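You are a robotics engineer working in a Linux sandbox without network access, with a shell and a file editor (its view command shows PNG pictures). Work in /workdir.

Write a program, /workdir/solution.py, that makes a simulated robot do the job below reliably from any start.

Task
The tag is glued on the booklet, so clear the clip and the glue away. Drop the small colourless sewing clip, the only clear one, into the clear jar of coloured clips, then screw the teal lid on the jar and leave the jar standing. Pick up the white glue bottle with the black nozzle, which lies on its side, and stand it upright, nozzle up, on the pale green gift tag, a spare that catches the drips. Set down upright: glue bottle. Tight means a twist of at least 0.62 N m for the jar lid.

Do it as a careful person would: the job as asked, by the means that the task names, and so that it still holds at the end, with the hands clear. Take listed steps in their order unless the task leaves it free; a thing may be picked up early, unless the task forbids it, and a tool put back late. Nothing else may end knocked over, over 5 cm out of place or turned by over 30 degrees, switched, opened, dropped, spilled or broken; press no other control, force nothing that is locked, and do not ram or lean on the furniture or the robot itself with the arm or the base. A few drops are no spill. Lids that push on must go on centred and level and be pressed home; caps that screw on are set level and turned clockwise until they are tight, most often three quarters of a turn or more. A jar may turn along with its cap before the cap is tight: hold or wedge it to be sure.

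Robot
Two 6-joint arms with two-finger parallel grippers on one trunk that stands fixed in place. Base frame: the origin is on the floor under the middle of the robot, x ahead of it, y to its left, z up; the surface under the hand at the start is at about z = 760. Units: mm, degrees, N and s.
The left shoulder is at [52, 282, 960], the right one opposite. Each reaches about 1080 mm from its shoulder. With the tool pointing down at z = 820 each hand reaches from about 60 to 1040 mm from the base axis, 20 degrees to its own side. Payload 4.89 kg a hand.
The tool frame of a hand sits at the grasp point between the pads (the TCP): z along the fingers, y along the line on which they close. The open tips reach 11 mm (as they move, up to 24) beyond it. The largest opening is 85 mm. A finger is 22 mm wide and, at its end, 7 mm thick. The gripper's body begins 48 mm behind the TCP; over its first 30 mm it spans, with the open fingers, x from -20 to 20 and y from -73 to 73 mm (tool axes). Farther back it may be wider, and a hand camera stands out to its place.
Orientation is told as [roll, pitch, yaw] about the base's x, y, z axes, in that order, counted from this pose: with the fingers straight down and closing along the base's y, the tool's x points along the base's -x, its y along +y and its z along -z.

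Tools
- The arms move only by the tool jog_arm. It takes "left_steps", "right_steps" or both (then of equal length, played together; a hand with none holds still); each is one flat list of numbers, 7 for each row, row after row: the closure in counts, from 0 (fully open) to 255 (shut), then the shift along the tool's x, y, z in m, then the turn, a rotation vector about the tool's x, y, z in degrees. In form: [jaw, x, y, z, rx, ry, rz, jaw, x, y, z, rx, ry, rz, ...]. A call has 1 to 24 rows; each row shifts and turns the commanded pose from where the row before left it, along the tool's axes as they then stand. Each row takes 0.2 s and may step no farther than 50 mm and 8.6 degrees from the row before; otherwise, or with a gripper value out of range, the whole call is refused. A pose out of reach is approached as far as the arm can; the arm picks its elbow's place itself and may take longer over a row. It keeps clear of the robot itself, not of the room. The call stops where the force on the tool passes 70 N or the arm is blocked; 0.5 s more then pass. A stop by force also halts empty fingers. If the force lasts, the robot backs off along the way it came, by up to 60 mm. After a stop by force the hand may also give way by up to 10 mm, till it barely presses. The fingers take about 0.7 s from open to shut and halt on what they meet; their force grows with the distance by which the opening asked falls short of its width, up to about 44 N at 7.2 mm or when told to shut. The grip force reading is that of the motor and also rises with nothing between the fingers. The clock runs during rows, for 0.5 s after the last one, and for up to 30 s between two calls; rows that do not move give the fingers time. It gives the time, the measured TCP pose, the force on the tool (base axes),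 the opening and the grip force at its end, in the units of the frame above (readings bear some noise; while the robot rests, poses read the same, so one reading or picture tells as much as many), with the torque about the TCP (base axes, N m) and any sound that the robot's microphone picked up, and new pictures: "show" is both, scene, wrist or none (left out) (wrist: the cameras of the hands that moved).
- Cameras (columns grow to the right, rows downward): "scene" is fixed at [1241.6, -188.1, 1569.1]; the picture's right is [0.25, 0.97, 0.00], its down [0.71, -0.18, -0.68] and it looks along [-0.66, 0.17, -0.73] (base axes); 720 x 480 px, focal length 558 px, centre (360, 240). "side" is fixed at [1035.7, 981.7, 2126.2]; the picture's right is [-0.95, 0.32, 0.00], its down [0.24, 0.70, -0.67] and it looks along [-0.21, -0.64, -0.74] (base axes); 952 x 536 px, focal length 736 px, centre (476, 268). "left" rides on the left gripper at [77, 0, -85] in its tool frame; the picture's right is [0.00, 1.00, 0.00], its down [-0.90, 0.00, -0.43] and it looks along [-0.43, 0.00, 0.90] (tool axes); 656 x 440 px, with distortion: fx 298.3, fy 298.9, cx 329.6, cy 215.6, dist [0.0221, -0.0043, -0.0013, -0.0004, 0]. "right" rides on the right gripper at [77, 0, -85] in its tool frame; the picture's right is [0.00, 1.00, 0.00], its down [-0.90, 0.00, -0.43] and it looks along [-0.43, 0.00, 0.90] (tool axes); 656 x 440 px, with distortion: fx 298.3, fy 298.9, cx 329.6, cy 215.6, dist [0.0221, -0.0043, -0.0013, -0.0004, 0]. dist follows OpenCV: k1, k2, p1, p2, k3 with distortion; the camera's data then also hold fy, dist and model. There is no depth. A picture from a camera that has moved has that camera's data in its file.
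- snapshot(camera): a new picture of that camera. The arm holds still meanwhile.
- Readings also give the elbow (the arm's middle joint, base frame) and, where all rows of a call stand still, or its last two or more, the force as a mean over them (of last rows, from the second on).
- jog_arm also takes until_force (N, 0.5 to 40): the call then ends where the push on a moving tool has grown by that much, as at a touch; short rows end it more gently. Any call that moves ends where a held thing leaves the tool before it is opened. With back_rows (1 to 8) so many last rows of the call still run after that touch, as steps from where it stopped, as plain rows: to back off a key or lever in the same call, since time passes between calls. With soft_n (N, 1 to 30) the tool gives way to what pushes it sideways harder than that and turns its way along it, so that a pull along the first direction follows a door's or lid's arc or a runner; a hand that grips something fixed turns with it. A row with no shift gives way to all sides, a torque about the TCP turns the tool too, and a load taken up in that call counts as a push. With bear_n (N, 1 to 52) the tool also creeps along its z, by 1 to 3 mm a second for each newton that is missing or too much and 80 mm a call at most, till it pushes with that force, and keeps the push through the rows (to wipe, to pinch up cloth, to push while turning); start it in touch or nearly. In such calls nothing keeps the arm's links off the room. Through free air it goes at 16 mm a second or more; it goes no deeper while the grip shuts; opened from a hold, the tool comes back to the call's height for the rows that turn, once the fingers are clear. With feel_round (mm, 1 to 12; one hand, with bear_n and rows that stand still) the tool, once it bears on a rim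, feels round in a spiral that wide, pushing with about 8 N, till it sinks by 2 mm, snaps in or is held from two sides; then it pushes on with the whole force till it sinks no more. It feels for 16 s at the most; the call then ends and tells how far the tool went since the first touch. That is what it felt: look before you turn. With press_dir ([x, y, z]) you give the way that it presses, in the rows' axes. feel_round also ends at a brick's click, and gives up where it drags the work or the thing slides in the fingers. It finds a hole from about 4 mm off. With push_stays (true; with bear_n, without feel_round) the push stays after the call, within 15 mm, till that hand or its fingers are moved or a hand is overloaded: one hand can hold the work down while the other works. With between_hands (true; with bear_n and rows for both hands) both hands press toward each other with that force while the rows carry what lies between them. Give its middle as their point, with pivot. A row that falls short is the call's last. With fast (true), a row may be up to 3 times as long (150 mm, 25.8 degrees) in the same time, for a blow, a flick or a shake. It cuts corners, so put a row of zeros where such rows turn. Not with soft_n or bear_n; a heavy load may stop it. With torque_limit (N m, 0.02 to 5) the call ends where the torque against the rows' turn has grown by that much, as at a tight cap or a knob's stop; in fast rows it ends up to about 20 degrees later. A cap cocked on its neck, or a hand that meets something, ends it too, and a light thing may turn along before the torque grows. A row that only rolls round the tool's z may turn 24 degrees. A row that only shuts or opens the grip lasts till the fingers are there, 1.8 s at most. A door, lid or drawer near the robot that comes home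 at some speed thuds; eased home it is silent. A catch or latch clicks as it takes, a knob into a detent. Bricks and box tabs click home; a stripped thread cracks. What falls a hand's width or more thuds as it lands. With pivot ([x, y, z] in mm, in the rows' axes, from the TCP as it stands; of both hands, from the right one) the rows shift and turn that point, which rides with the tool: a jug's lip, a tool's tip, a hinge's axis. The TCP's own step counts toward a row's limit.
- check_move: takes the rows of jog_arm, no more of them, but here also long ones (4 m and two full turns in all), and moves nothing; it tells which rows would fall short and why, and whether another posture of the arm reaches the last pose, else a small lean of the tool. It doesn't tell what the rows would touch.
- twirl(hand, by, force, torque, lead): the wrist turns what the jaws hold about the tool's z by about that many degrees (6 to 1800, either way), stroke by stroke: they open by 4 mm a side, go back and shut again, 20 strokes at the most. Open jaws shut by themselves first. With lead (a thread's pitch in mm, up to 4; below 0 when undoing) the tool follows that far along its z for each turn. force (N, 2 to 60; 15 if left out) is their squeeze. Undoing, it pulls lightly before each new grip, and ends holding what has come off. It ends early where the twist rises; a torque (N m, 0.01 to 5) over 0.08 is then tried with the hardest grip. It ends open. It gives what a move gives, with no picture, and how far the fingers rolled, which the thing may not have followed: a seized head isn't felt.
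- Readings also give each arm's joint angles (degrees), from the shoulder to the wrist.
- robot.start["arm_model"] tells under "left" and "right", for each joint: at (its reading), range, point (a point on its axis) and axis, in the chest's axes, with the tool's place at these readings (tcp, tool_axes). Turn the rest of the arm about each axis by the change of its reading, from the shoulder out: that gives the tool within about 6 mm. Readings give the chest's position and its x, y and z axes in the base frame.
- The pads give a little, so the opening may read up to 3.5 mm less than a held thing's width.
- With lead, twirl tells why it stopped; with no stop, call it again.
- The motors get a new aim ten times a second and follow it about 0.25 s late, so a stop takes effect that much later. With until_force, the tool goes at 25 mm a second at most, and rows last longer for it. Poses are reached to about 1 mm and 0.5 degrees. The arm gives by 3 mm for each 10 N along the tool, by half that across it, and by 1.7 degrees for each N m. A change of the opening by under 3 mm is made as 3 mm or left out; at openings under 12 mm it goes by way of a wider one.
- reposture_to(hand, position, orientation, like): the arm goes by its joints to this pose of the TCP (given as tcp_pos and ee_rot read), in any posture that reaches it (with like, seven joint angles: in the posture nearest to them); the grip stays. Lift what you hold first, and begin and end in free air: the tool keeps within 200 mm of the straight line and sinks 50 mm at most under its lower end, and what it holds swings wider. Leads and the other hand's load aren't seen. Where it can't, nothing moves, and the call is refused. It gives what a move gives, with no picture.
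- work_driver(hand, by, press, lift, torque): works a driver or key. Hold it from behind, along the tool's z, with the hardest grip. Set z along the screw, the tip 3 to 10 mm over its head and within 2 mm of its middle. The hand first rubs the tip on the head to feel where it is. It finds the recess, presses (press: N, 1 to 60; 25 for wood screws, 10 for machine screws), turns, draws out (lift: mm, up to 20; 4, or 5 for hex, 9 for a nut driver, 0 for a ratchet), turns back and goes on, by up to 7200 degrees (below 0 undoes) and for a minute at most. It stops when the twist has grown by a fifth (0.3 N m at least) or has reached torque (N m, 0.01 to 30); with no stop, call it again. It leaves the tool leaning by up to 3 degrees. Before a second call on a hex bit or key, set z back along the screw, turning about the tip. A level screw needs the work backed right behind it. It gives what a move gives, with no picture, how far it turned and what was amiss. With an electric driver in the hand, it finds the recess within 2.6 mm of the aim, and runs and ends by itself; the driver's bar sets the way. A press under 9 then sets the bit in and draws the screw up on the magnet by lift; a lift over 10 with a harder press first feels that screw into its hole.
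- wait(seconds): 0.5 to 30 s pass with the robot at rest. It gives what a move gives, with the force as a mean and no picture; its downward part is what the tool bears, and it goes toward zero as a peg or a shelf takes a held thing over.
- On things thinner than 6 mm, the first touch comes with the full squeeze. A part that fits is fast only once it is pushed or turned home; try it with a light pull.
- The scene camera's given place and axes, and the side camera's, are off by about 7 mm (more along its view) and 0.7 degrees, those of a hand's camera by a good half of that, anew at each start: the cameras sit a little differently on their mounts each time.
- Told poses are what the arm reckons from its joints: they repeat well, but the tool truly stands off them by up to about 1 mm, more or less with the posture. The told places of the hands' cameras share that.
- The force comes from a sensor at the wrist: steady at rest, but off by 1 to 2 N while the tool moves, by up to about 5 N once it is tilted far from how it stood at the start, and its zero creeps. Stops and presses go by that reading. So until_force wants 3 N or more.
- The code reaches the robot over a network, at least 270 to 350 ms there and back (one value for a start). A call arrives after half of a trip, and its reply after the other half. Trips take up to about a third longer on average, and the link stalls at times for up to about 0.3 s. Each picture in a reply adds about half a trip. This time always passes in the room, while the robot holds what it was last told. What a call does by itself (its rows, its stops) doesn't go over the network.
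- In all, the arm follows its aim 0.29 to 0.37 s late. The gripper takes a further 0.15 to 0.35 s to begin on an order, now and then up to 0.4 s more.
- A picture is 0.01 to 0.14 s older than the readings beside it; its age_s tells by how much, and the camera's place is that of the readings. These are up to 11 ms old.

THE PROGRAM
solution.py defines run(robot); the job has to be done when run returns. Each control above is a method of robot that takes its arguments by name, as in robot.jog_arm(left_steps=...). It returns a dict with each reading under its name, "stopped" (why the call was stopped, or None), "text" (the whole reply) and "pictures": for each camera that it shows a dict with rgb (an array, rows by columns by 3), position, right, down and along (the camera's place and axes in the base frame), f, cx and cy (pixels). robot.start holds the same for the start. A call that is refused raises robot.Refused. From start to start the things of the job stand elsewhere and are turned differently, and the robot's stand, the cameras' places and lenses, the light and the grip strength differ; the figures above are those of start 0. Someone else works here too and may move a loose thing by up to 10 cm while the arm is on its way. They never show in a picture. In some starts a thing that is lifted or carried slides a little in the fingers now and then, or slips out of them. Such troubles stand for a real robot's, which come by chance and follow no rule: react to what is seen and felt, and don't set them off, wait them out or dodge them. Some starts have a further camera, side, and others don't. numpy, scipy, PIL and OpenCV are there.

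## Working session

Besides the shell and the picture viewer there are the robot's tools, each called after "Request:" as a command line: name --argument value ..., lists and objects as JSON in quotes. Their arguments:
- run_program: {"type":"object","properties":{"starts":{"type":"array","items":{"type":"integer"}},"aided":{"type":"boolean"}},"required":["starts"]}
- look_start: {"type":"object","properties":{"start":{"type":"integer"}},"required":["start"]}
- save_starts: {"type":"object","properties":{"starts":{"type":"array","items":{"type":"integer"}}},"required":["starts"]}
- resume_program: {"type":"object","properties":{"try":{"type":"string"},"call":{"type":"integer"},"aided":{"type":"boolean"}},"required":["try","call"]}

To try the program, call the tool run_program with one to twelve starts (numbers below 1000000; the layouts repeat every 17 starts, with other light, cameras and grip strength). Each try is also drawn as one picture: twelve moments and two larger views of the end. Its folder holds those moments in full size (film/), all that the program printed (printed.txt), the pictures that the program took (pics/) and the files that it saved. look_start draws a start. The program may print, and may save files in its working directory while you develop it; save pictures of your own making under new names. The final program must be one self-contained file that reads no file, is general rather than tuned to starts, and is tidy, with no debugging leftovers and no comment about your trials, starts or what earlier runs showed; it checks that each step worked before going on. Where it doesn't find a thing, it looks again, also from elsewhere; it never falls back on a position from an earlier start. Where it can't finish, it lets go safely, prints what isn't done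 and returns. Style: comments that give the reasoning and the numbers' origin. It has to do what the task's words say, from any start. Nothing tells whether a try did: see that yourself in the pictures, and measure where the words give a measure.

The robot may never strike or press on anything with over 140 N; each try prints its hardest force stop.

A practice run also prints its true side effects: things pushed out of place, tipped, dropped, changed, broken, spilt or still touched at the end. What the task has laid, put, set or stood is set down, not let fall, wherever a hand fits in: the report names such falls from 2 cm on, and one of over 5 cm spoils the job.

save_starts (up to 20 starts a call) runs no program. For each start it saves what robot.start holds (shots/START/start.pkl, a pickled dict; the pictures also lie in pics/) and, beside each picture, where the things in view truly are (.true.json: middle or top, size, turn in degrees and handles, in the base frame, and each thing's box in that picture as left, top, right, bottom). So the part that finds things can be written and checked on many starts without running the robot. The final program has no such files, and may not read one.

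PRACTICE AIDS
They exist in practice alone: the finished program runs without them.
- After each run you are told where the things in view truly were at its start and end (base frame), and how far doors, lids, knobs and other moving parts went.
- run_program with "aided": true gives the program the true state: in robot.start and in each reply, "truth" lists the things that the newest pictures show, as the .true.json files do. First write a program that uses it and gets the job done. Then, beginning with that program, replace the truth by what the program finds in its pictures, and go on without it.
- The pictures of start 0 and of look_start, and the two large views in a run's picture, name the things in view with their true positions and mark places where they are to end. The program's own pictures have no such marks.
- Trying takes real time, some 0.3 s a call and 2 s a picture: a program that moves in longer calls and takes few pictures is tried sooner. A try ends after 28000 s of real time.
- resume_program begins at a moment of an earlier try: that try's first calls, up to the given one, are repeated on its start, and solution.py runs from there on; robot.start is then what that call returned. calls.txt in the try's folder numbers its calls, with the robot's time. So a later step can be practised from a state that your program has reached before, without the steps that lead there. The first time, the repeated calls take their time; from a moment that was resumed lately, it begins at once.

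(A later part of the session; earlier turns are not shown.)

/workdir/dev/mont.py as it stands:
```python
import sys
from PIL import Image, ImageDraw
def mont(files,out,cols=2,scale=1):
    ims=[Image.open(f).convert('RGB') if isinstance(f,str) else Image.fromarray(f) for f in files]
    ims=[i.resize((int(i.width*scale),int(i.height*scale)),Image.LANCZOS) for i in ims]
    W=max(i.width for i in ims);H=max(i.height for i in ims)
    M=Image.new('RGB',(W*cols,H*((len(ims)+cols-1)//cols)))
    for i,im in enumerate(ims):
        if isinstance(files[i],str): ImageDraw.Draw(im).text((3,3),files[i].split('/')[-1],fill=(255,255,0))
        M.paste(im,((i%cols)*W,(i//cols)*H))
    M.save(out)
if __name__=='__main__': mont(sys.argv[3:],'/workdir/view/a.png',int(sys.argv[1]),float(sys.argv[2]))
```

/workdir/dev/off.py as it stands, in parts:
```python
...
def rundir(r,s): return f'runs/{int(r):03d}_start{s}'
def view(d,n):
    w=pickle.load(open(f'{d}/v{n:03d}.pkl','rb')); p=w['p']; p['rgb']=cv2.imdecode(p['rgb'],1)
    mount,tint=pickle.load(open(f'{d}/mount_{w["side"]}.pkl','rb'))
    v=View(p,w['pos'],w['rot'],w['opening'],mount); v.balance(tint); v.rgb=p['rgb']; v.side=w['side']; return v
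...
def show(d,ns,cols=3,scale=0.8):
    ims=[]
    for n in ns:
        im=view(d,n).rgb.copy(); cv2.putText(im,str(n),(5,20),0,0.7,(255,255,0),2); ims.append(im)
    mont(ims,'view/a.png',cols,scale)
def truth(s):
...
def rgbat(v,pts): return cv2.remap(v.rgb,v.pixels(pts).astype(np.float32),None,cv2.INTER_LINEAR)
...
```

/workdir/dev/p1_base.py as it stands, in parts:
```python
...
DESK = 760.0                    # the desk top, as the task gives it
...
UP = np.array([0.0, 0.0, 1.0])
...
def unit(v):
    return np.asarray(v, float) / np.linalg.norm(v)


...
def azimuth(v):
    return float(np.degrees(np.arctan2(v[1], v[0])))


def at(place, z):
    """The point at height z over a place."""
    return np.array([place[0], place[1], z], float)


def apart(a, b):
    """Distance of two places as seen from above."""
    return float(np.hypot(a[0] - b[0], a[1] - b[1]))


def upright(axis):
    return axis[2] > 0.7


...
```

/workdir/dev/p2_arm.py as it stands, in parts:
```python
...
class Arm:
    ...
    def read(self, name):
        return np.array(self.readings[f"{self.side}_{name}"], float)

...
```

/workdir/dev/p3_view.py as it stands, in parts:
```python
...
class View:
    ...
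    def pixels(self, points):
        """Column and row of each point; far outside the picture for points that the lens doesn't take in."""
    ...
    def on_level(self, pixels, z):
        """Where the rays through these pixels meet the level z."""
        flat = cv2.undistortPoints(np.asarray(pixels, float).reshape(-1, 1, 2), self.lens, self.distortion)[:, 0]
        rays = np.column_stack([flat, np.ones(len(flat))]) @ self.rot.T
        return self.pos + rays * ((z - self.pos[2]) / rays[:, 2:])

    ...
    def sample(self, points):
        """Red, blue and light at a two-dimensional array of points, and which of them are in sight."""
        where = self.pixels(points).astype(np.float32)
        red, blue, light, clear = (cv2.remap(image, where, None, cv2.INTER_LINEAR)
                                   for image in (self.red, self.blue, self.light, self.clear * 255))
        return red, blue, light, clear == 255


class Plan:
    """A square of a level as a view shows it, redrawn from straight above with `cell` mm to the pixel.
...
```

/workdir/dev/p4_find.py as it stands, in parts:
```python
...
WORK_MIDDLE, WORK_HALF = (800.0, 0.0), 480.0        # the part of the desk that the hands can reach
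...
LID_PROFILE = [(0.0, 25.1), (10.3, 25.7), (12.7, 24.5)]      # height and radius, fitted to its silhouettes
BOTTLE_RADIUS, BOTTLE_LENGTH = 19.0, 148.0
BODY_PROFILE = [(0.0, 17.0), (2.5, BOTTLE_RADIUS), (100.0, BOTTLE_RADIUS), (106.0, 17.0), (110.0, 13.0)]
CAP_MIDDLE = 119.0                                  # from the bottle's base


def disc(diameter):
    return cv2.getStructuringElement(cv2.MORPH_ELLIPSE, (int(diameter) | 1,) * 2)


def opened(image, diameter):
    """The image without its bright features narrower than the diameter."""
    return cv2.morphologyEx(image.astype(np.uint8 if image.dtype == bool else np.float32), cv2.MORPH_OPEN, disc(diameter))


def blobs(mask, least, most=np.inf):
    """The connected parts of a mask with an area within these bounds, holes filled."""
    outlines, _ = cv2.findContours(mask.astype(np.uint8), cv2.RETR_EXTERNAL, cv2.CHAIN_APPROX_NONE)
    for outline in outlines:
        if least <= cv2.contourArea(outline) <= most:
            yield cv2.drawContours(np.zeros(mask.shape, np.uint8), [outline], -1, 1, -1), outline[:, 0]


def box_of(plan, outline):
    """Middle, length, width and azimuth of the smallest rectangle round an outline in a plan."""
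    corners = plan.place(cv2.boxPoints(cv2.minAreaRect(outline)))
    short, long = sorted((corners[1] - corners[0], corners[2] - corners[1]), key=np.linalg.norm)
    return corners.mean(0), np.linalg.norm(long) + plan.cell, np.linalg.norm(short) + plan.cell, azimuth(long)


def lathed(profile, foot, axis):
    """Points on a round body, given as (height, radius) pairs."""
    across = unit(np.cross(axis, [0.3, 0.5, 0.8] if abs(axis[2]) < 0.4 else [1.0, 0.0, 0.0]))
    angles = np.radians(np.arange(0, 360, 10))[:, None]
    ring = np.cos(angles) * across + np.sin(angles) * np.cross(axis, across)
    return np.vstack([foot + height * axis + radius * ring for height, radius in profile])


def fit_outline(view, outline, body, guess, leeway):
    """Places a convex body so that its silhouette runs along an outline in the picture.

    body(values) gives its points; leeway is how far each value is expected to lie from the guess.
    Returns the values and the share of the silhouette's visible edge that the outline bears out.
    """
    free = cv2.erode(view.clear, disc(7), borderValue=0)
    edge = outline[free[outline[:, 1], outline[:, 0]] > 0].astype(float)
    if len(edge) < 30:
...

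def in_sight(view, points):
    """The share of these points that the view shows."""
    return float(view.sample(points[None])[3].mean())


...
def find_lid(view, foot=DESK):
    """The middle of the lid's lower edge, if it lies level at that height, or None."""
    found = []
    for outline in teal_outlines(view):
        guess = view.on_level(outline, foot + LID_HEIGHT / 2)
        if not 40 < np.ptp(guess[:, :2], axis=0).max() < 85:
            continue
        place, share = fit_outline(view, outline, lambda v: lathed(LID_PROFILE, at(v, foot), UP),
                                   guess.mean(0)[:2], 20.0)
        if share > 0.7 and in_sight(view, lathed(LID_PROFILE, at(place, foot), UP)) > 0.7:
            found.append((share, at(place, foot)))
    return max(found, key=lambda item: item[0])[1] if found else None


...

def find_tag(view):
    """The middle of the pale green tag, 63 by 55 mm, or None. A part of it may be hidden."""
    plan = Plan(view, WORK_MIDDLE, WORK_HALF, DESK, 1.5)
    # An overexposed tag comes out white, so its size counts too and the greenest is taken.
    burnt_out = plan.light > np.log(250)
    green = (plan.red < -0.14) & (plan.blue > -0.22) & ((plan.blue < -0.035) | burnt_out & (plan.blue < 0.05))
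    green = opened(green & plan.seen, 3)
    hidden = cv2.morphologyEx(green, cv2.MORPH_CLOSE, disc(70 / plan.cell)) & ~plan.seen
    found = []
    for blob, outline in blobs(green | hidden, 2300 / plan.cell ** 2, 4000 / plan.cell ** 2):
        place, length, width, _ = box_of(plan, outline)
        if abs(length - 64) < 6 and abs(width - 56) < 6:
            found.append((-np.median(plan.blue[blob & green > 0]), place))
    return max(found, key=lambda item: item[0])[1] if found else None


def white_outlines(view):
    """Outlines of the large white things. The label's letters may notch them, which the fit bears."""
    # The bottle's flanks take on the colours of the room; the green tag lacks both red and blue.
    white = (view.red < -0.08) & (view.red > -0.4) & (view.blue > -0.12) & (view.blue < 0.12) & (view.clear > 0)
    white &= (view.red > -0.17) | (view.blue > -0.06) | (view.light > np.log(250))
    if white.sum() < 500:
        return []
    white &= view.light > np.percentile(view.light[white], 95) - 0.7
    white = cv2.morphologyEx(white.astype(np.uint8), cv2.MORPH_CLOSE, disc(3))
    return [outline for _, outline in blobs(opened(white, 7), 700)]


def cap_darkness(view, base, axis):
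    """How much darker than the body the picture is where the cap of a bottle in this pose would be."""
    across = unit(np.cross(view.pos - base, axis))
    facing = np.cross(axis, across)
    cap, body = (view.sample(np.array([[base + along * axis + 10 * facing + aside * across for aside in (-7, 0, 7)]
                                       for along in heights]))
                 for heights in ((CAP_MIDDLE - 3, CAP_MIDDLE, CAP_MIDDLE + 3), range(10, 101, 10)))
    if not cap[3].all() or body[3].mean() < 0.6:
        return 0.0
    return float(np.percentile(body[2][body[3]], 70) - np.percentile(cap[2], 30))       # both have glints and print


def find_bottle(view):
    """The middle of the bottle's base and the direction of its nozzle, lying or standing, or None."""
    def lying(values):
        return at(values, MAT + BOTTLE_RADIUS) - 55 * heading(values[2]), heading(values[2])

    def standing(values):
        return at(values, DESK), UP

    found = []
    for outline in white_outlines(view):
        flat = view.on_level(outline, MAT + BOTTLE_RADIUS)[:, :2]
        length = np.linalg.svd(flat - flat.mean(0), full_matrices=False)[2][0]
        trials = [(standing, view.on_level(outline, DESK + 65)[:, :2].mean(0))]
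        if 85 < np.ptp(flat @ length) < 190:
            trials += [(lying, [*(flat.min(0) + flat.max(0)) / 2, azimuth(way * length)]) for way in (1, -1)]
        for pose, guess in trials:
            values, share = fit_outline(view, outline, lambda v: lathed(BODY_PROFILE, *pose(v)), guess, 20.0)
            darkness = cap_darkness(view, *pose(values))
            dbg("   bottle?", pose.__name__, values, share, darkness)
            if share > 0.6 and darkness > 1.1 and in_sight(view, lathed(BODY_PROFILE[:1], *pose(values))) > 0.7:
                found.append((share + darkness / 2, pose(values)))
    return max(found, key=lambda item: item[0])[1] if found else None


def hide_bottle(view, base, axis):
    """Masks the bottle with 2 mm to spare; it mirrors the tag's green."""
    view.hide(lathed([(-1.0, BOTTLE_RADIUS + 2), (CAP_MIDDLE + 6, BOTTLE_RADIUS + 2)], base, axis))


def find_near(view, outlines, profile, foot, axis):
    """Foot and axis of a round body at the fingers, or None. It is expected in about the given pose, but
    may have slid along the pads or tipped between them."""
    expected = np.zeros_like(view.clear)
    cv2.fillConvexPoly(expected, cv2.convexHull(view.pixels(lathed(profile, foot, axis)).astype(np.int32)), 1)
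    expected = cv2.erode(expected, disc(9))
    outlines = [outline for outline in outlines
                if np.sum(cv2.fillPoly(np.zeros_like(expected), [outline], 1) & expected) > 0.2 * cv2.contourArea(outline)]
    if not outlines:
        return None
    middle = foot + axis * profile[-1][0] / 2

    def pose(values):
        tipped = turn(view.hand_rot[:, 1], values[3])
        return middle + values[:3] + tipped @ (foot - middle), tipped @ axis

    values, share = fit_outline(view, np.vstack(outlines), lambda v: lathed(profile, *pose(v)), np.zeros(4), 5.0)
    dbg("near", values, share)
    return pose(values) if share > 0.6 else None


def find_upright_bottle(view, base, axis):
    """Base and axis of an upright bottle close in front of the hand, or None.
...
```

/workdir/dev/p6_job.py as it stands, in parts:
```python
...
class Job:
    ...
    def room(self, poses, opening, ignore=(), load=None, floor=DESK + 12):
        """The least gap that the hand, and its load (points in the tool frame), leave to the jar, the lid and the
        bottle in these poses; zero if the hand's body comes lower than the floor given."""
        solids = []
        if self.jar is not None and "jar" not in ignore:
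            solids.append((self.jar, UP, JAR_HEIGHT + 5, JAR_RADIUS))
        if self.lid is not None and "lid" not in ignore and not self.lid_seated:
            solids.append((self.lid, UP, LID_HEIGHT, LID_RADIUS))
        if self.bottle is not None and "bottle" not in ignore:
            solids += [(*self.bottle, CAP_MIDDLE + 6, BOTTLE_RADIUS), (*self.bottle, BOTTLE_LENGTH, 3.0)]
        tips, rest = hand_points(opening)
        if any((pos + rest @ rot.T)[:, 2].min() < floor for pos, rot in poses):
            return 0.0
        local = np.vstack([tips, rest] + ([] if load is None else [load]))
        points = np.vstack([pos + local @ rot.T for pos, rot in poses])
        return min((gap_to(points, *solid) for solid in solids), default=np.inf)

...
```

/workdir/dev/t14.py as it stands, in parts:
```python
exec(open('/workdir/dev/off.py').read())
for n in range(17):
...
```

```bash
cd /workdir && cat > dev/lg.sh <<'EOF'
#!/bin/bash
# lg.sh RUN START [grep -v pattern]
grep -vE "saw |bottle\?|^[0-9]+ view|${3:-zzzz}" runs/$(printf %03d $1)_start$2/log.txt | sed 's/array(//g; s/np.float64(//g' | cut -c1-${W:-170}
EOF
chmod +x dev/lg.sh; dev/lg.sh 15 0 "   turn"; echo; dev/lg.sh 15 1 "   turn" | sed -n '/grasp bottle/,$p' | head -30
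```

```text
26 mount left [72.97, -1.32, -81.98, -20.17, -20.41, 88.4]
58 mount right [76.32, -0.17, -81.66, -20.31, -20.08, 88.41]
58 clip [914.0, 132.5, 766.0] 0.0 left [914.0, 132.5, 786.24] [-0.0, 0.0, 24.59]
74   close [(0.7719162057548578, [914. , 131.9, 766. ]), 172.8749934522702)]
84 grasp clip 9.9 [913.7, 132.5, 787.4]
91 over jar [749.98, 30.08, 760.0] [750.4, 29.0, 760.0]
97 at mouth [0.0, 0.0, 0.0] 0.081 [0.22, 0.02, 0.21]
115 plan right 110.0 -28.0
132 rings 0.128
132 jar_in [750.6, 29.4, 760.0] [749.4, 29.8, 760.0]
138 rings 0.088
138 jar_in [750.4, 30.8, 760.0] [750.6, 29.4, 760.0]
143 grasp jar 56.7 [753.2, 23.4, 789.1]
151 rings 0.102
151 jar_in [750.8, 30.0, 760.0] [750.4, 30.8, 760.0]
160 over lid [750.01, 159.96, 760.0] [749.72, 160.47, 760.0]
169 grasp lid 51.9 [750.5, 159.9, 784.9]
174 near [1.17, -0.03, -2.98, -1.43] 1.0
174 lid in hand [-1.19, 0.53, 26.98] [0.02, -0.0, -1.0]
179 lid touch [-0.04, -0.14, -1.7] [-0.1, 0.2, 0.0]
182 felt round [0.66, -0.54, -9.3] stopped in row 2 (left hand): it sank and bears again, or is held from two sides; the commanded pose is now the measured one
190 near [-0.21, 0.0, -1.25, -1.87] 1.0
190 seated ([750.8,  29.9, 817.8]), [-0.,  0.,  1.])) [750.8, 30.0, 819.0] [750.8, 30.0, 760.0]
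195 grasp lid 51.9 [750.9, 29.9, 842.9]
213 grasp lid 51.9 [750.6, 29.8, 842.2]
231 grasp lid 51.3 [750.4, 30.0, 840.9]
249 grasp lid 50.4 [750.8, 29.9, 840.4]
261 jar_in [750.98, 28.73, 816.18] [750.8, 30.0, 760.0]
291 near [-1.61, -0.78, 3.95, -4.03] 0.865
291 confirm bottle ([909. , -49.3, 788.8]), [ 0.6,  0.8, -0.1])) ([910.5, -48.6, 781. ]), [0.6, 0.8, 0. ]))
300 at grasp 0
302 grasp bottle 36.0 [937.0, -9.9, 790.1]
312 set_down True [0.45, 0.11, -1.03] [2.0, -0.9, -0.3] [0.03, 0.24, 0.18]
340 near [-0.05, -1.48, -0.66, -5.82] 0.847
340 confirm bottle ([ 764.7, -191.3,  774.8]), [0.1, 1. , 0.1])) ([ 764.8, -190.1,  781. ]), [0.1, 1. , 0. ]))
348 at grasp 0
351 grasp bottle 36.3 [770.5, -115.3, 791.0]
360 upright [0.5, -0.75, 2.75] 0.733 0.835
360 bottle in hand ([ 676.2, -189. ,  785.2]), [-0., -0.,  1.])) [675.73, -192.25, 760.0] [676.12, -192.15, 760.0]
365 set_down True [0.11, 0.51, 0.45] [1.3, -0.5, 1.1] [-0.01, 0.14, 0.11]
370 upright [-0.25, 6.75, 2.75] 0.62 0.683
370 standing ([ 676. , -197.1,  760. ]), [-0., -0.,  1.]))
370 tag None

290 grasp bottle 36.4 [936.5, -8.7, 790.1]
299 set_down True [-0.01, -0.36, -1.23] [0.1, 0.1, -0.5] [-0.07, 0.06, 0.01]
326 near [-0.68, -0.81, -3.2, -2.17] 0.826
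326 confirm bottle ([ 667.6, -178.2,  775.7]), [0.6, 0.8, 0. ])) ([ 668.2, -177.4,  781. ]), [0.6, 0.8, 0. ]))
333 at grasp 0
336 grasp bottle 36.4 [711.4, -116.3, 790.2]
344 upright [0.5, 0.0, 0.5] 0.585 0.814
344 bottle in hand ([555.8, -55.6, 785.5]), [-0., -0.,  1.])) [556.51, -54.86, 760.0] [556.51, -54.72, 760.0]
349 set_down True [-0.15, 0.49, -0.5] [1.1, -0.6, 0.1] [0.04, 0.06, 0.1]
354 upright [0.25, 6.25, 1.5] 0.509 0.676
354 standing ([553.7, -59.3, 760. ]), [-0., -0.,  1.]))
354 tag None
```

View /workdir/runs/015_start0/film.png

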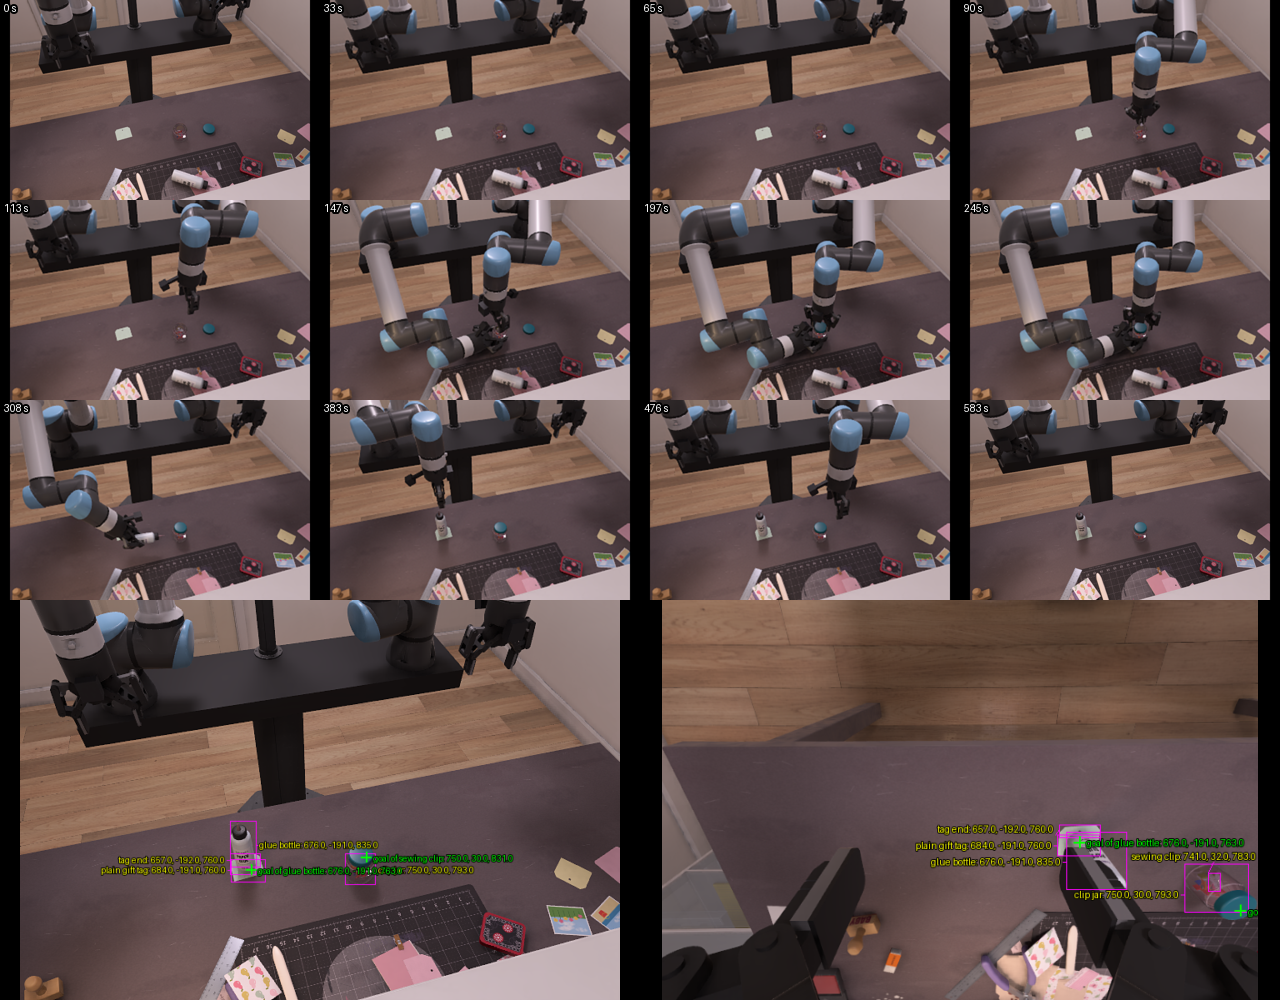

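```bash
cd /workdir && for s in 0 1 2; do echo start $s; grep -E "^[0-9]+ view|standing \(|at grasp|saw (tag|bottle)|^[0-9]+ tag" runs/015_start$s/log.txt | sed -n '/at grasp/,$p' | cut -c1-110 | sed 's/array(//g' | head -34 | tr '\n' ';'; echo; done
```

```text
start 0
300 at grasp 0;325 view 27 right [683.0, -191.2, 1011.1];325   saw bottle ([ 765.1, -189.9,  781. ]), [0.1, 1. , 0. ]));325   saw tag [676.06, -191.52, 760.0];329 view 28 right [775.6, -130.2, 1032.5];329   saw bottle ([ 764.8, -190.1,  781. ]), [0.1, 1. , 0. ]));329   saw tag [676.12, -192.15, 760.0];340 view 29 right [773.7, -75.7, 847.9];348 view 30 right [770.5, -115.4, 790.9];348 at grasp 0;360 view 31 right [676.2, -201.5, 860.2];370 view 32 right [675.3, -256.7, 878.6];370 standing ([ 676. , -197.1,  760. ]), [-0., -0.,  1.]));370 tag None;378 view 33 right [682.9, -191.7, 1010.4];386 view 34 right [675.8, -177.8, 972.1];398 view 35 right [675.9, -206.7, 972.5];398   saw bottle ([ 675.7, -189.2,  760. ]), [0., 0., 1.]));406 view 36 right [620.2, -199.7, 1019.9];412 view 37 right [830.5, -160.1, 949.3];420 view 38 right [839.7, -150.0, 960.1];433 view 39 right [779.6, -59.7, 959.9];433   saw bottle ([ 671.8, -191.7,  760. ]), [0., 0., 1.]));433   saw tag [675.72, -191.88, 760.0];446 view 40 left [620.1, 201.1, 1020.3];452 view 41 left [830.8, 160.6, 949.7];461 view 42 left [840.0, 149.7, 959.8];474 view 43 left [780.6, 59.5, 960.4];485 view 44 right [678.0, -191.6, 1071.8];491 view 45 right [671.4, -177.2, 1031.9];500 view 46 right [672.7, -206.3, 1031.7];508 view 47 right [620.0, -199.9, 1019.7];514 view 48 right [830.1, -159.4, 950.4];522 view 49 right [840.2, -149.9, 959.9];
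start 1
287 at grasp 0;313 view 27 right [565.1, -54.8, 1003.5];313   saw tag [556.51, -54.72, 760.0];316 view 28 right [713.3, -126.9, 1022.4];316   saw bottle ([ 668.2, -177.4,  781. ]), [0.6, 0.8, 0. ]));326 view 29 right [734.4, -82.7, 847.7];333 view 30 right [711.3, -116.4, 790.1];333 at grasp 0;344 view 31 right [551.2, -64.5, 860.2];354 view 32 right [524.0, -111.4, 875.3];354 standing ([553.7, -59.3, 760. ]), [-0., -0.,  1.]));354 tag None;362 view 33 right [565.6, -53.1, 1003.8];368 view 34 right [555.3, -37.2, 964.8];380 view 35 right [556.8, -73.1, 964.5];388 view 36 right [620.9, -199.4, 1020.4];394 view 37 right [829.9, -160.5, 951.0];401 view 38 right [840.5, -150.7, 960.2];413 view 39 right [780.4, -59.4, 959.8];426 view 40 left [619.7, 199.9, 1019.9];432 view 41 left [829.8, 160.6, 950.1];439 view 42 left [840.1, 149.6, 960.5];451 view 43 left [779.2, 60.5, 959.4];464 view 44 right [564.9, -54.4, 1004.3];472 view 45 right [555.1, -37.4, 965.0];483 view 46 right [557.6, -72.5, 964.5];483   saw bottle ([556.7, -49.2, 760. ]), [0., 0., 1.]));491 view 47 right [620.2, -199.5, 1020.4];497 view 48 right [830.5, -159.6, 950.4];505 view 49 right [839.9, -150.1, 959.8];516 view 50 right [779.4, -60.6, 959.7];529 view 51 left [619.5, 200.3, 1018.9];535 view 52 left [830.6, 160.6, 949.9];542 view 53 left [840.3, 150.4, 960.4];
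start 2
289 at grasp 0;314 view 26 right [692.6, -361.1, 1009.3];314   saw bottle ([ 699.5, -207.7,  781. ]), [0.6, 0.8, 0. ]));314   saw tag [686.62, -360.22, 760.0];318 view 27 right [738.3, -158.5, 1030.9];318   saw bottle ([ 699.8, -208.9,  781. ]), [0.6, 0.8, 0. ]));318   saw tag [686.97, -360.88, 760.0];328 view 28 right [765.3, -115.0, 847.9];337 view 29 right [742.5, -147.8, 790.4];337 at grasp 0;348 view 30 right [682.9, -369.2, 860.5];358 view 31 right [653.4, -417.7, 875.3];358 standing ([ 683.2, -365.1,  760. ]), [-0., -0.,  1.]));358 tag None;365 view 32 right [692.5, -361.1, 1009.5];365   saw bottle ([ 685. , -358.5,  760. ]), [0., 0., 1.]));372 view 33 right [687.2, -347.8, 971.0];384 view 34 right [686.8, -374.3, 970.9];394 view 35 right [620.0, -200.3, 1019.8];400 view 36 right [830.4, -159.7, 950.0];408 view 37 right [840.4, -150.2, 959.7];420 view 38 right [779.5, -59.5, 960.4];420   saw bottle ([ 685.1, -358.1,  760. ]), [0., 0., 1.]));420   saw tag [686.57, -360.04, 760.0];433 view 39 left [619.6, 199.6, 1019.7];440 view 40 left [829.6, 160.8, 950.3];448 view 41 left [839.9, 149.8, 959.9];460 view 42 left [779.9, 60.4, 959.9];471 view 43 right [690.0, -359.4, 1070.3];471   saw bottle ([ 684.2, -358.5,  760. ]), [0., 0., 1.]));
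```

```bash
cd /workdir && cat > dev/sh.py <<'EOF'
# sh.py cols scale R:S:N ...
exec(open('/workdir/dev/off.py').read())
ims=[]
for a in sys.argv[3:]:
    r,s,ns=a.split(':')
    for n in ns.split(','):
        im=view(rundir(r,s),int(n)).rgb.copy(); cv2.putText(im,f'{s}:{n}',(5,20),0,0.7,(255,255,0),2); ims.append(im)
mont(ims,'view/a.png',int(sys.argv[1]),float(sys.argv[2]))
EOF
python3 dev/sh.py 4 0.65 15:0:24,30,32,33,34,35,44 15:1:32,33,34 15:2:31,32
```

```text
(no output)
```

View /workdir/view/a.png

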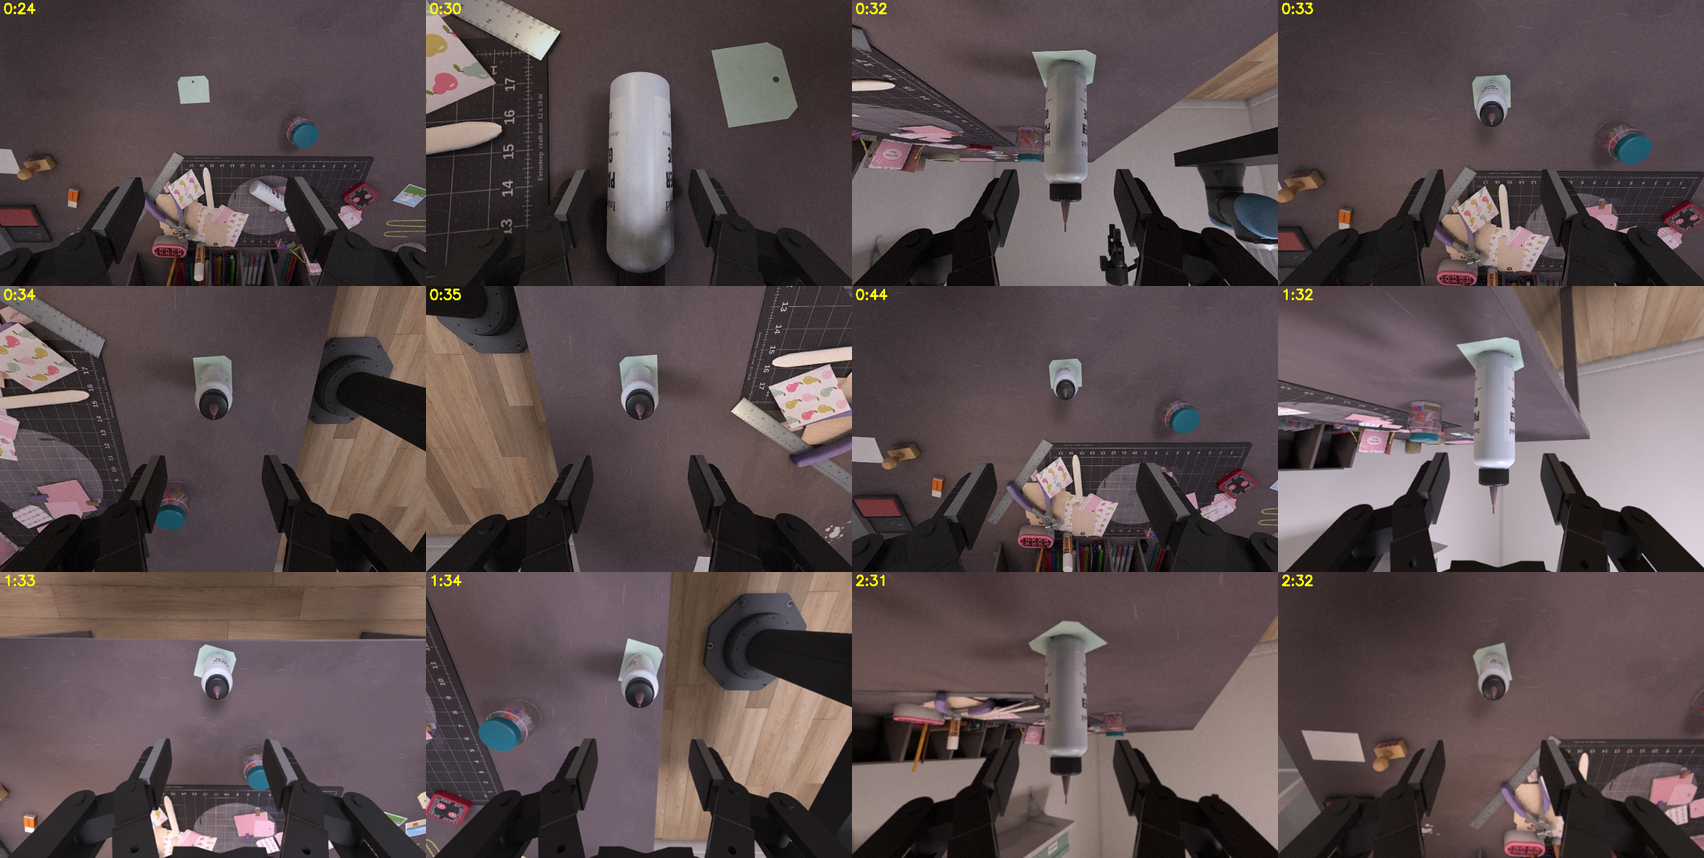

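```bash
cd /workdir && cat > dev/t22.py <<'EOF'
exec(open('/workdir/dev/off.py').read())
ims=[]
for s,ns,tr in ((0,(33,34,35,36,44,45),(676,-191)),(1,(33,34,35,36),(558,-53)),(2,(32,33,34,35,43),(687,-359))):
    for n in ns:
        v=view(rundir(15,s),n); im=v.rgb.copy()
        for o in white_outlines(v): im[o[:,1],o[:,0]]=(255,0,0)
        P=v.pixels(lathed(BODY_PROFILE,at(tr,DESK),UP)); c=P.mean(0).astype(int)
        h=cv2.convexHull(P.astype(np.float32))[:,0]
        im=cv2.copyMakeBorder(im,80,80,80,80,0)[c[1]:c[1]+160,c[0]:c[0]+160]; im=cv2.resize(im,None,fx=2,fy=2,interpolation=0)
        cv2.polylines(im,[np.round((h-c+80.5)*2).astype(np.int32)],True,(0,255,0),1); ims.append(im)
        r=[]
        for o in white_outlines(v):
            if cv2.pointPolygonTest(o,tuple(map(float,c)),True)>-20:
                val,sh=fit_outline(v,o,lambda q:lathed(BODY_PROFILE,at(q,DESK),UP),v.on_level(o,DESK+65)[:,:2].mean(0),20.); r.append((val-tr,round(sh,2),round(cap_darkness(v,at(val,DESK),UP),2)))
        print(s,n,r)
mont(ims,'view/a.png',5,0.9)
EOF
python3 dev/t22.py
```

```text
0 33 [(array([-3.58, -0.53]), 0.69, 1.04)]
0 34 [(array([-1.47, -2.52]), 0.49, 1.42)]
0 35 [(array([-0.28,  1.75]), 0.6, 1.12)]
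0 36 [(array([-4.15, -0.68]), 0.73, 1.48)]
0 44 [(array([-5.2 , -0.06]), 0.61, 0.11)]
0 45 [(array([-1.22, -0.58]), 0.4, 1.41)]
1 33 [(array([-5.03,  1.23]), 0.75, 0.82)]
1 34 [(array([-1.17, -2.28]), 0.58, 1.39)]
1 35 [(array([-1.47,  3.89]), 0.6, 1.12)]
1 36 [(array([-1.61,  1.07]), 0.58, 1.52)]
2 32 [(array([-2.05,  0.52]), 0.72, 1.27)]
2 33 [(array([-2.85,  4.45]), 0.39, 1.0)]
2 34 [(array([-1.05,  0.97]), 0.58, 1.45)]
2 35 [(array([-1.87,  0.88]), 0.78, 1.8)]
2 43 [(array([-2.83,  0.47]), 0.68, 1.15)]
```

View /workdir/view/a.png

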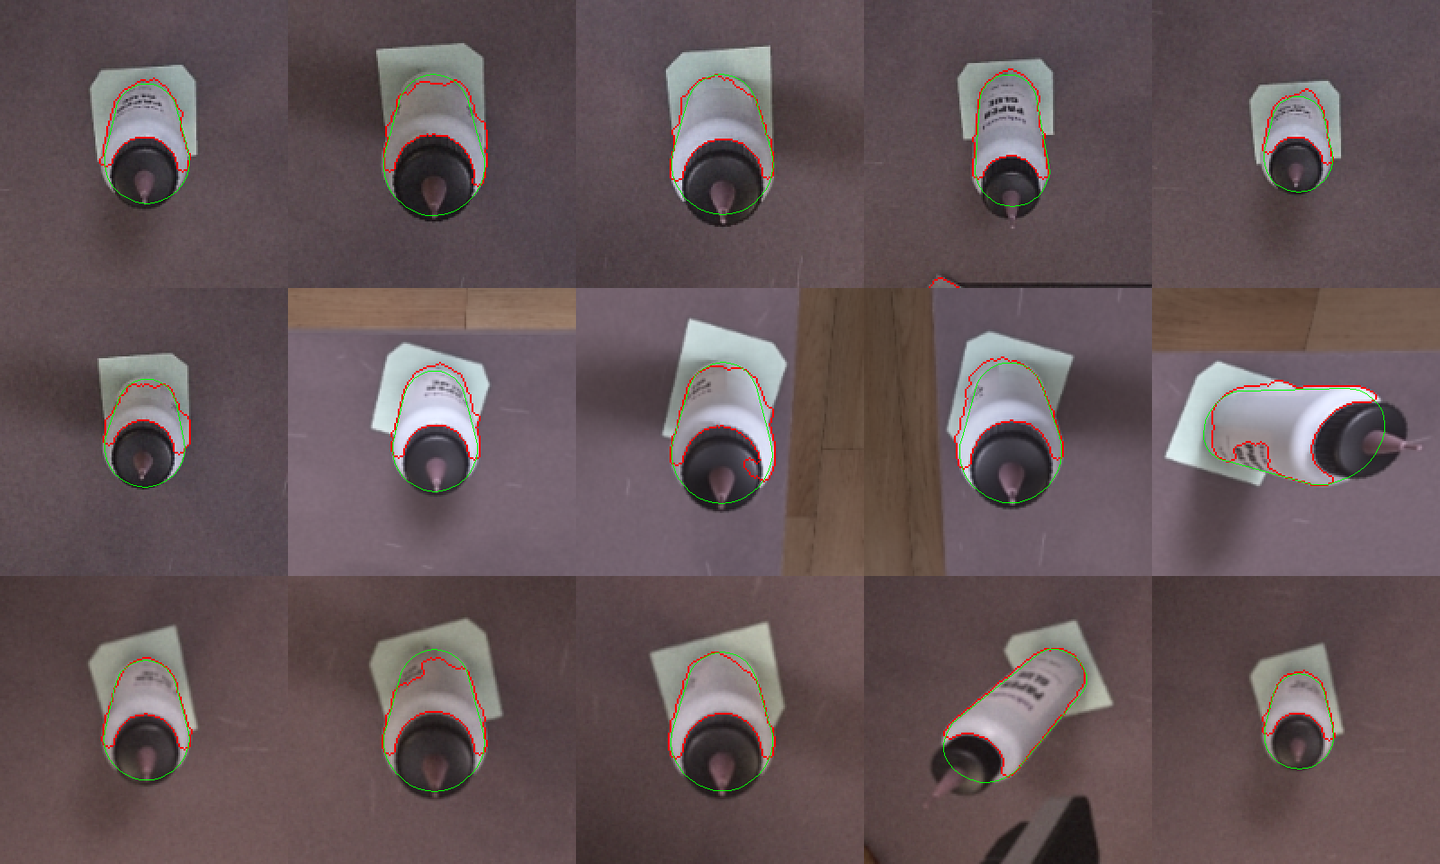

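```bash
cd /workdir && cat > dev/t23.py <<'EOF'
exec(open('/workdir/dev/off.py').read())
ims=[]
for s,n,tr in ((0,32,(676,-191)),(1,32,(558,-53)),(2,31,(687,-359))):
    v=view(rundir(15,s),n); b=at(tr,DESK); ac=unit(np.cross(UP,v.pos-b))
    H,A=np.mgrid[160:-10:-0.25,-30:30:0.25]
    im=rgbat(v,b+H[...,None]*UP+A[...,None]*ac).copy()
    for h in range(0,160,10): cv2.line(im,(0,int((160-h)*4)),(14,int((160-h)*4)),(255,255,0)); cv2.putText(im,str(h),(16,int((160-h)*4)+4),0,0.35,(255,255,0))
    for a in (-19,19,-15,15): 
        for y in range(0,680,16): im[y:y+3,int((a+30)*4)]=(0,255,0)
    ims.append(im); print(v.pos-b)
mont(ims,'view/a.png',3,1.3)
EOF
python3 dev/t23.py
```

```text
[  -0.65 -176.98  108.15]
[ -91.62 -162.09  102.49]
[ -89.01 -155.22  103.17]
```

View /workdir/view/a.png

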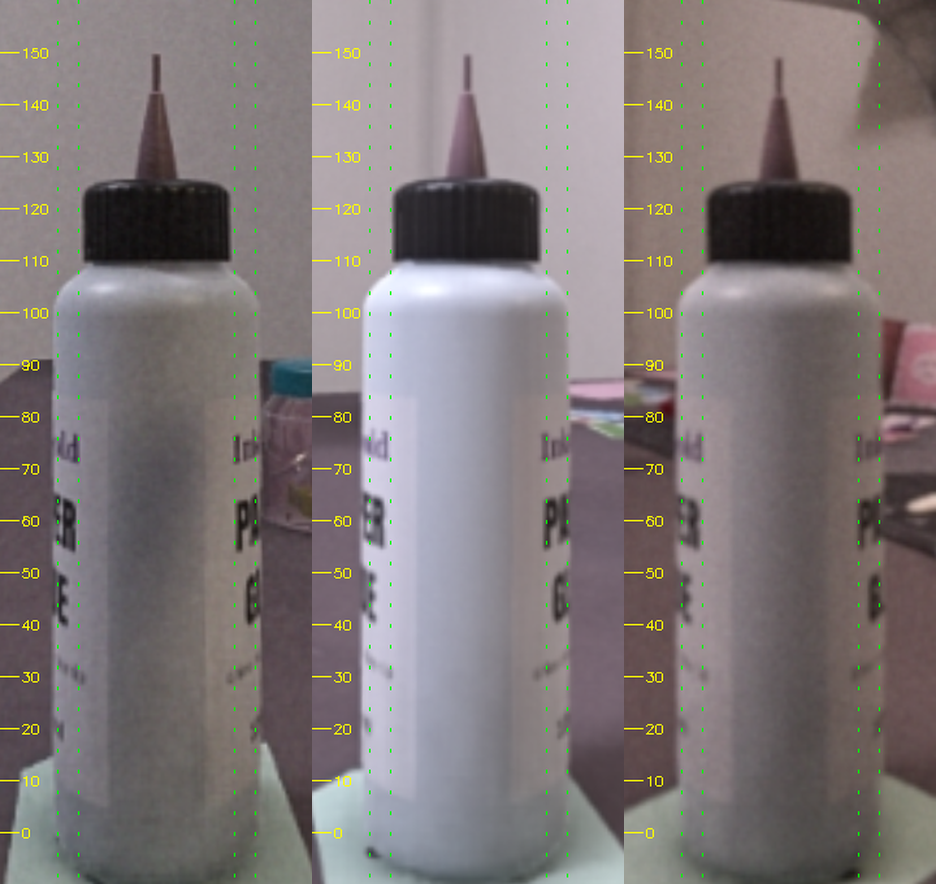

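```bash
cd /workdir && python3 - <<'EOF'
s=open('dev/p4_find.py').read()
s=s.replace('''BOTTLE_RADIUS, BOTTLE_LENGTH = 19.0, 148.0
BODY_PROFILE = [(0.0, 17.0), (2.5, BOTTLE_RADIUS), (100.0, BOTTLE_RADIUS), (106.0, 17.0), (110.0, 13.0)]
CAP_MIDDLE = 119.0                                  # from the bottle's base
''','''BOTTLE_RADIUS, BOTTLE_LENGTH = 19.5, 150.0
BODY_PROFILE = [(0.0, 17.0), (2.5, BOTTLE_RADIUS), (101.0, BOTTLE_RADIUS), (106.0, 17.5), (109.5, 13.0)]
CAP_PROFILE = [(110.0, 14.0), (125.0, 14.0)]
''')
a=s.index('def fit_outline('); b=s.index('def in_sight(')
s=s[:a]+'''def silhouette(view, points):
    """The corners of a convex body's outline in the picture."""
    pixels = view.pixels(points)
    return pixels[cv2.convexHull(pixels.astype(np.float32), returnPoints=False)[:, 0]]


def outside(corners, pixels):
    """How far each pixel lies outside a silhouette; below zero within it."""
    sides = np.roll(corners, -1, 0) - corners
    normals = sides[:, ::-1] * (1, -1) / np.maximum(np.linalg.norm(sides, axis=1), 1e-9)[:, None]
    return (pixels @ normals.T - np.sum(corners * normals, 1)).max(1)


def fit_outline(view, outline, profile, pose, guess, leeway, cover=None):
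    """Places a round convex body so that its silhouette runs along an outline in the picture.

    pose(values) gives its foot and axis; leeway is how far each value is expected to lie from the guess; cover is
    the profile of a part in front. Returns the pose and the share of its visible edge that the outline bears out.
    """
    free = cv2.erode(view.clear, disc(7), borderValue=0)
    edge = outline[free[outline[:, 1], outline[:, 0]] > 0].astype(float)
    values = guess = np.asarray(guess, float)
    if len(edge) < 30:
        return pose(guess), 0.0

    def corners(part, trial):
        return silhouette(view, lathed(part, *pose(trial)))

    def misses(trial):
        off = outside(corners(profile, trial), edge)
        if cover:
            off = np.maximum(off, -outside(corners(cover, trial), edge))
        return np.r_[off + 1.0, (trial - guess) / leeway]       # an outline's pixels lie just inside

    for tolerance in (8.0, 1.5):
        values = least_squares(misses, values, loss="cauchy", f_scale=tolerance, max_nfev=40).x
    drawn = cv2.polylines(np.zeros_like(free), [np.round(corners(profile, values)).astype(np.int32)], True, 1) & free
    if cover:
        cv2.fillConvexPoly(drawn, np.round(corners(cover, values)).astype(np.int32), 0)
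    far_from_edge = np.ones_like(free)
    far_from_edge[outline[:, 1], outline[:, 0]] = 0
    distances = cv2.distanceTransform(far_from_edge, cv2.DIST_L2, 3)[drawn > 0]
    allowed = max(2.0, 1.5 * view.lens[0, 0] / np.linalg.norm(pose(values)[0] - view.pos))      # 1.5 mm
    return pose(values), float(np.mean(distances <= allowed)) if len(distances) >= 30 else 0.0


'''+s[b:]
s=s.replace('''        place, share = fit_outline(view, outline, lambda v: lathed(LID_PROFILE, at(v, foot), UP),
                                   guess.mean(0)[:2], 20.0)
        if share > 0.7 and in_sight(view, lathed(LID_PROFILE, at(place, foot), UP)) > 0.7:
            found.append((share, at(place, foot)))
''','''        pose, share = fit_outline(view, outline, LID_PROFILE, lambda v: (at(v, foot), UP), guess.mean(0)[:2], 20.0)
        if share > 0.7 and in_sight(view, lathed(LID_PROFILE, *pose)) > 0.7:
            found.append((share, pose[0]))
''')
s=s.replace("for heights in ((CAP_MIDDLE - 3, CAP_MIDDLE, CAP_MIDDLE + 3), range(10, 101, 10)))","for heights in ((114, 117, 120), range(10, 101, 10)))")
a=s.index('        trials = [(standing, view'); b=s.index('def hide_bottle')
s=s[:a]+'''        trials = [(standing, view.on_level(outline, DESK + 65)[:, :2].mean(0), CAP_PROFILE)]
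        if 85 < np.ptp(flat @ length) < 190:
            trials += [(lying, [*(flat.min(0) + flat.max(0)) / 2, azimuth(way * length)], None) for way in (1, -1)]
        for attitude, guess, cover in trials:
            pose, share = fit_outline(view, outline, BODY_PROFILE, attitude, guess, 20.0, cover)
            darkness = cap_darkness(view, *pose)
            dbg("   bottle?", pose, share, darkness)
            if share > 0.6 and darkness > 1.0 and in_sight(view, lathed(BODY_PROFILE[:1], *pose)) > 0.7:
                found.append((share + darkness / 2, pose))
    return max(found, key=lambda item: item[0])[1] if found else None


'''+s[b:]
s=s.replace("(CAP_MIDDLE + 6, BOTTLE_RADIUS + 2)","(CAP_PROFILE[-1][0], BOTTLE_RADIUS + 2)")
s=s.replace('''    cv2.fillConvexPoly(expected, cv2.convexHull(view.pixels(lathed(profile, foot, axis)).astype(np.int32)), 1)''','''    cv2.fillConvexPoly(expected, silhouette(view, lathed(profile, foot, axis)).astype(np.int32), 1)''')
s=s.replace('''    values, share = fit_outline(view, np.vstack(outlines), lambda v: lathed(profile, *pose(v)), np.zeros(4), 5.0)
    dbg("near", values, share)
    return pose(values) if share > 0.6 else None
''','''    found, share = fit_outline(view, np.vstack(outlines), profile, pose, np.zeros(4), 5.0)
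    dbg("near", found[0] - foot, share)
    return found if share > 0.6 else None
''')
# tag
a=s.index('def find_tag('); b=s.index('def white_outlines(')
s=s[:a]+'''def tag_green(red, blue, light):
    """Where these colours are the tag's. Overexposed, it comes out white."""
    return (red < -0.14) & (blue > -0.22) & (blue < np.where(light > np.log(250), 0.05, -0.035))


def find_tag(view):
    """The middle of the pale green tag, 63 by 55 mm, or None; of several, the greenest."""
    plan = Plan(view, WORK_MIDDLE, WORK_HALF, DESK, 1.5)
    green = opened(tag_green(plan.red, plan.blue, plan.light) & plan.seen, 3)
    found = []
    for blob, outline in blobs(green, 2300 / plan.cell ** 2, 4000 / plan.cell ** 2):
        place, length, width, _ = box_of(plan, outline)
        if abs(length - 64) < 6 and abs(width - 56) < 6:
            found.append((-np.median(plan.blue[blob > 0]), place))
    return max(found, key=lambda item: item[0])[1] if found else None


def on_tag(view, base):
    """Whether the tag shows nearly all round the foot of the bottle standing here, as far as that is in sight."""
    hide_bottle(view, base, UP)
    red, blue, light, seen = view.sample(lathed([(0.0, BOTTLE_RADIUS + 4)], base, UP)[None])
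    dbg("on tag", seen.sum(), np.mean(tag_green(red, blue, light)[seen]))
    return seen.sum() >= 12 and np.mean(tag_green(red, blue, light)[seen]) > 0.75


'''+s[b:]
open('dev/p4_find.py','w').write(s)
s=open('dev/p6_job.py').read()
s=s.replace("CAP_MIDDLE + 6","CAP_PROFILE[-1][0]")
open('dev/p6_job.py','w').write(s)
EOF
cat > dev/t22.py <<'EOF'
exec(open('/workdir/dev/off.py').read())
def dbg(*a):
    if a[0]=='on tag' or a[0]=='   bottle?' and apart(a[1][0],tr)<15 and upright(a[1][1]): print('     ',a[0],[np.round(x,2) for x in a[-2:]],end='')
for s,ns,tr in ((0,(33,34,35,36,39,44,45),(676,-191)),(1,(33,34,35,36),(558,-53)),(2,(32,33,34,35,38,43),(687,-359))):
    for n in ns:
        v=view(rundir(15,s),n); r=find_bottle(v); print(s,n,r and (r[0][:2]-tr,r[1],on_tag(v,r[0])))
for s,n,tr in ((0,32,(676,-191)),(1,32,(558,-53)),(2,31,(687,-359))):
    v=view(rundir(15,s),n); r=find_upright_bottle(v,at(tr,DESK),UP); print(r[0][:2]-tr,r[1],on_tag(v,at(tr,DESK)))
EOF
python3 dev/t22.py
```

```text
         bottle? [np.float64(0.86), np.float64(1.41)]      on tag [np.int64(15), np.float64(1.0)]0 33 (array([-0.74, -0.67]), array([0., 0., 1.]), np.True_)
         bottle? [np.float64(0.61), np.float64(1.37)]      on tag [np.int64(17), np.float64(1.0)]0 34 (array([-0.19, -0.28]), array([0., 0., 1.]), np.True_)
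         bottle? [np.float64(0.74), np.float64(1.48)]      on tag [np.int64(12), np.float64(1.0)]0 35 (array([ 0.07, -1.66]), array([0., 0., 1.]), np.True_)
         bottle? [np.float64(0.93), np.float64(1.59)]      on tag [np.int64(11), np.float64(1.0)]0 36 (array([-0.25, -0.63]), array([0., 0., 1.]), np.False_)
0 39 None
         bottle? [np.float64(0.75), np.float64(1.29)]      on tag [np.int64(12), np.float64(1.0)]0 44 (array([-1.34, -0.4 ]), array([0., 0., 1.]), np.True_)
         bottle? [np.float64(0.52), np.float64(1.46)]0 45 None
         bottle? [np.float64(0.95), np.float64(1.14)]      on tag [np.int64(14), np.float64(1.0)]1 33 (array([-3.34,  1.03]), array([0., 0., 1.]), np.True_)
         bottle? [np.float64(0.82), np.float64(1.34)]      on tag [np.int64(13), np.float64(1.0)]1 34 (array([0.14, 1.09]), array([0., 0., 1.]), np.True_)
         bottle? [np.float64(0.74), np.float64(1.47)]      on tag [np.int64(15), np.float64(1.0)]1 35 (array([0.08, 0.49]), array([0., 0., 1.]), np.True_)
         bottle? [np.float64(0.76), np.float64(1.5)]      on tag [np.int64(17), np.float64(1.0)]1 36 (array([-0.6 ,  1.65]), array([0., 0., 1.]), np.True_)
         bottle? [np.float64(0.87), np.float64(1.44)]      on tag [np.int64(13), np.float64(1.0)]2 32 (array([0.32, 0.43]), array([0., 0., 1.]), np.True_)
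         bottle? [np.float64(0.61), np.float64(1.31)]      on tag [np.int64(16), np.float64(1.0)]2 33 (array([-0.46,  0.07]), array([0., 0., 1.]), np.True_)
         bottle? [np.float64(0.82), np.float64(1.41)]      on tag [np.int64(15), np.float64(1.0)]2 34 (array([-0.15, -1.04]), array([0., 0., 1.]), np.True_)
         bottle? [np.float64(0.93), np.float64(1.85)]      on tag [np.int64(13), np.float64(1.0)]2 35 (array([-0.24, -0.51]), array([0., 0., 1.]), np.True_)
2 38 None
         bottle? [np.float64(0.79), np.float64(1.29)]      on tag [np.int64(10), np.float64(1.0)]2 43 (array([-0.58,  0.28]), array([0., 0., 1.]), np.False_)
      on tag [np.int64(11), np.float64(1.0)][-0.   -1.78] [-0.   -0.03  1.  ] False
      on tag [np.int64(11), np.float64(1.0)][-2.47 -2.82] [0. 0. 1.] False
      on tag [np.int64(13), np.float64(1.0)][-1.73 -2.53] [-0.01 -0.02  1.  ] True
```

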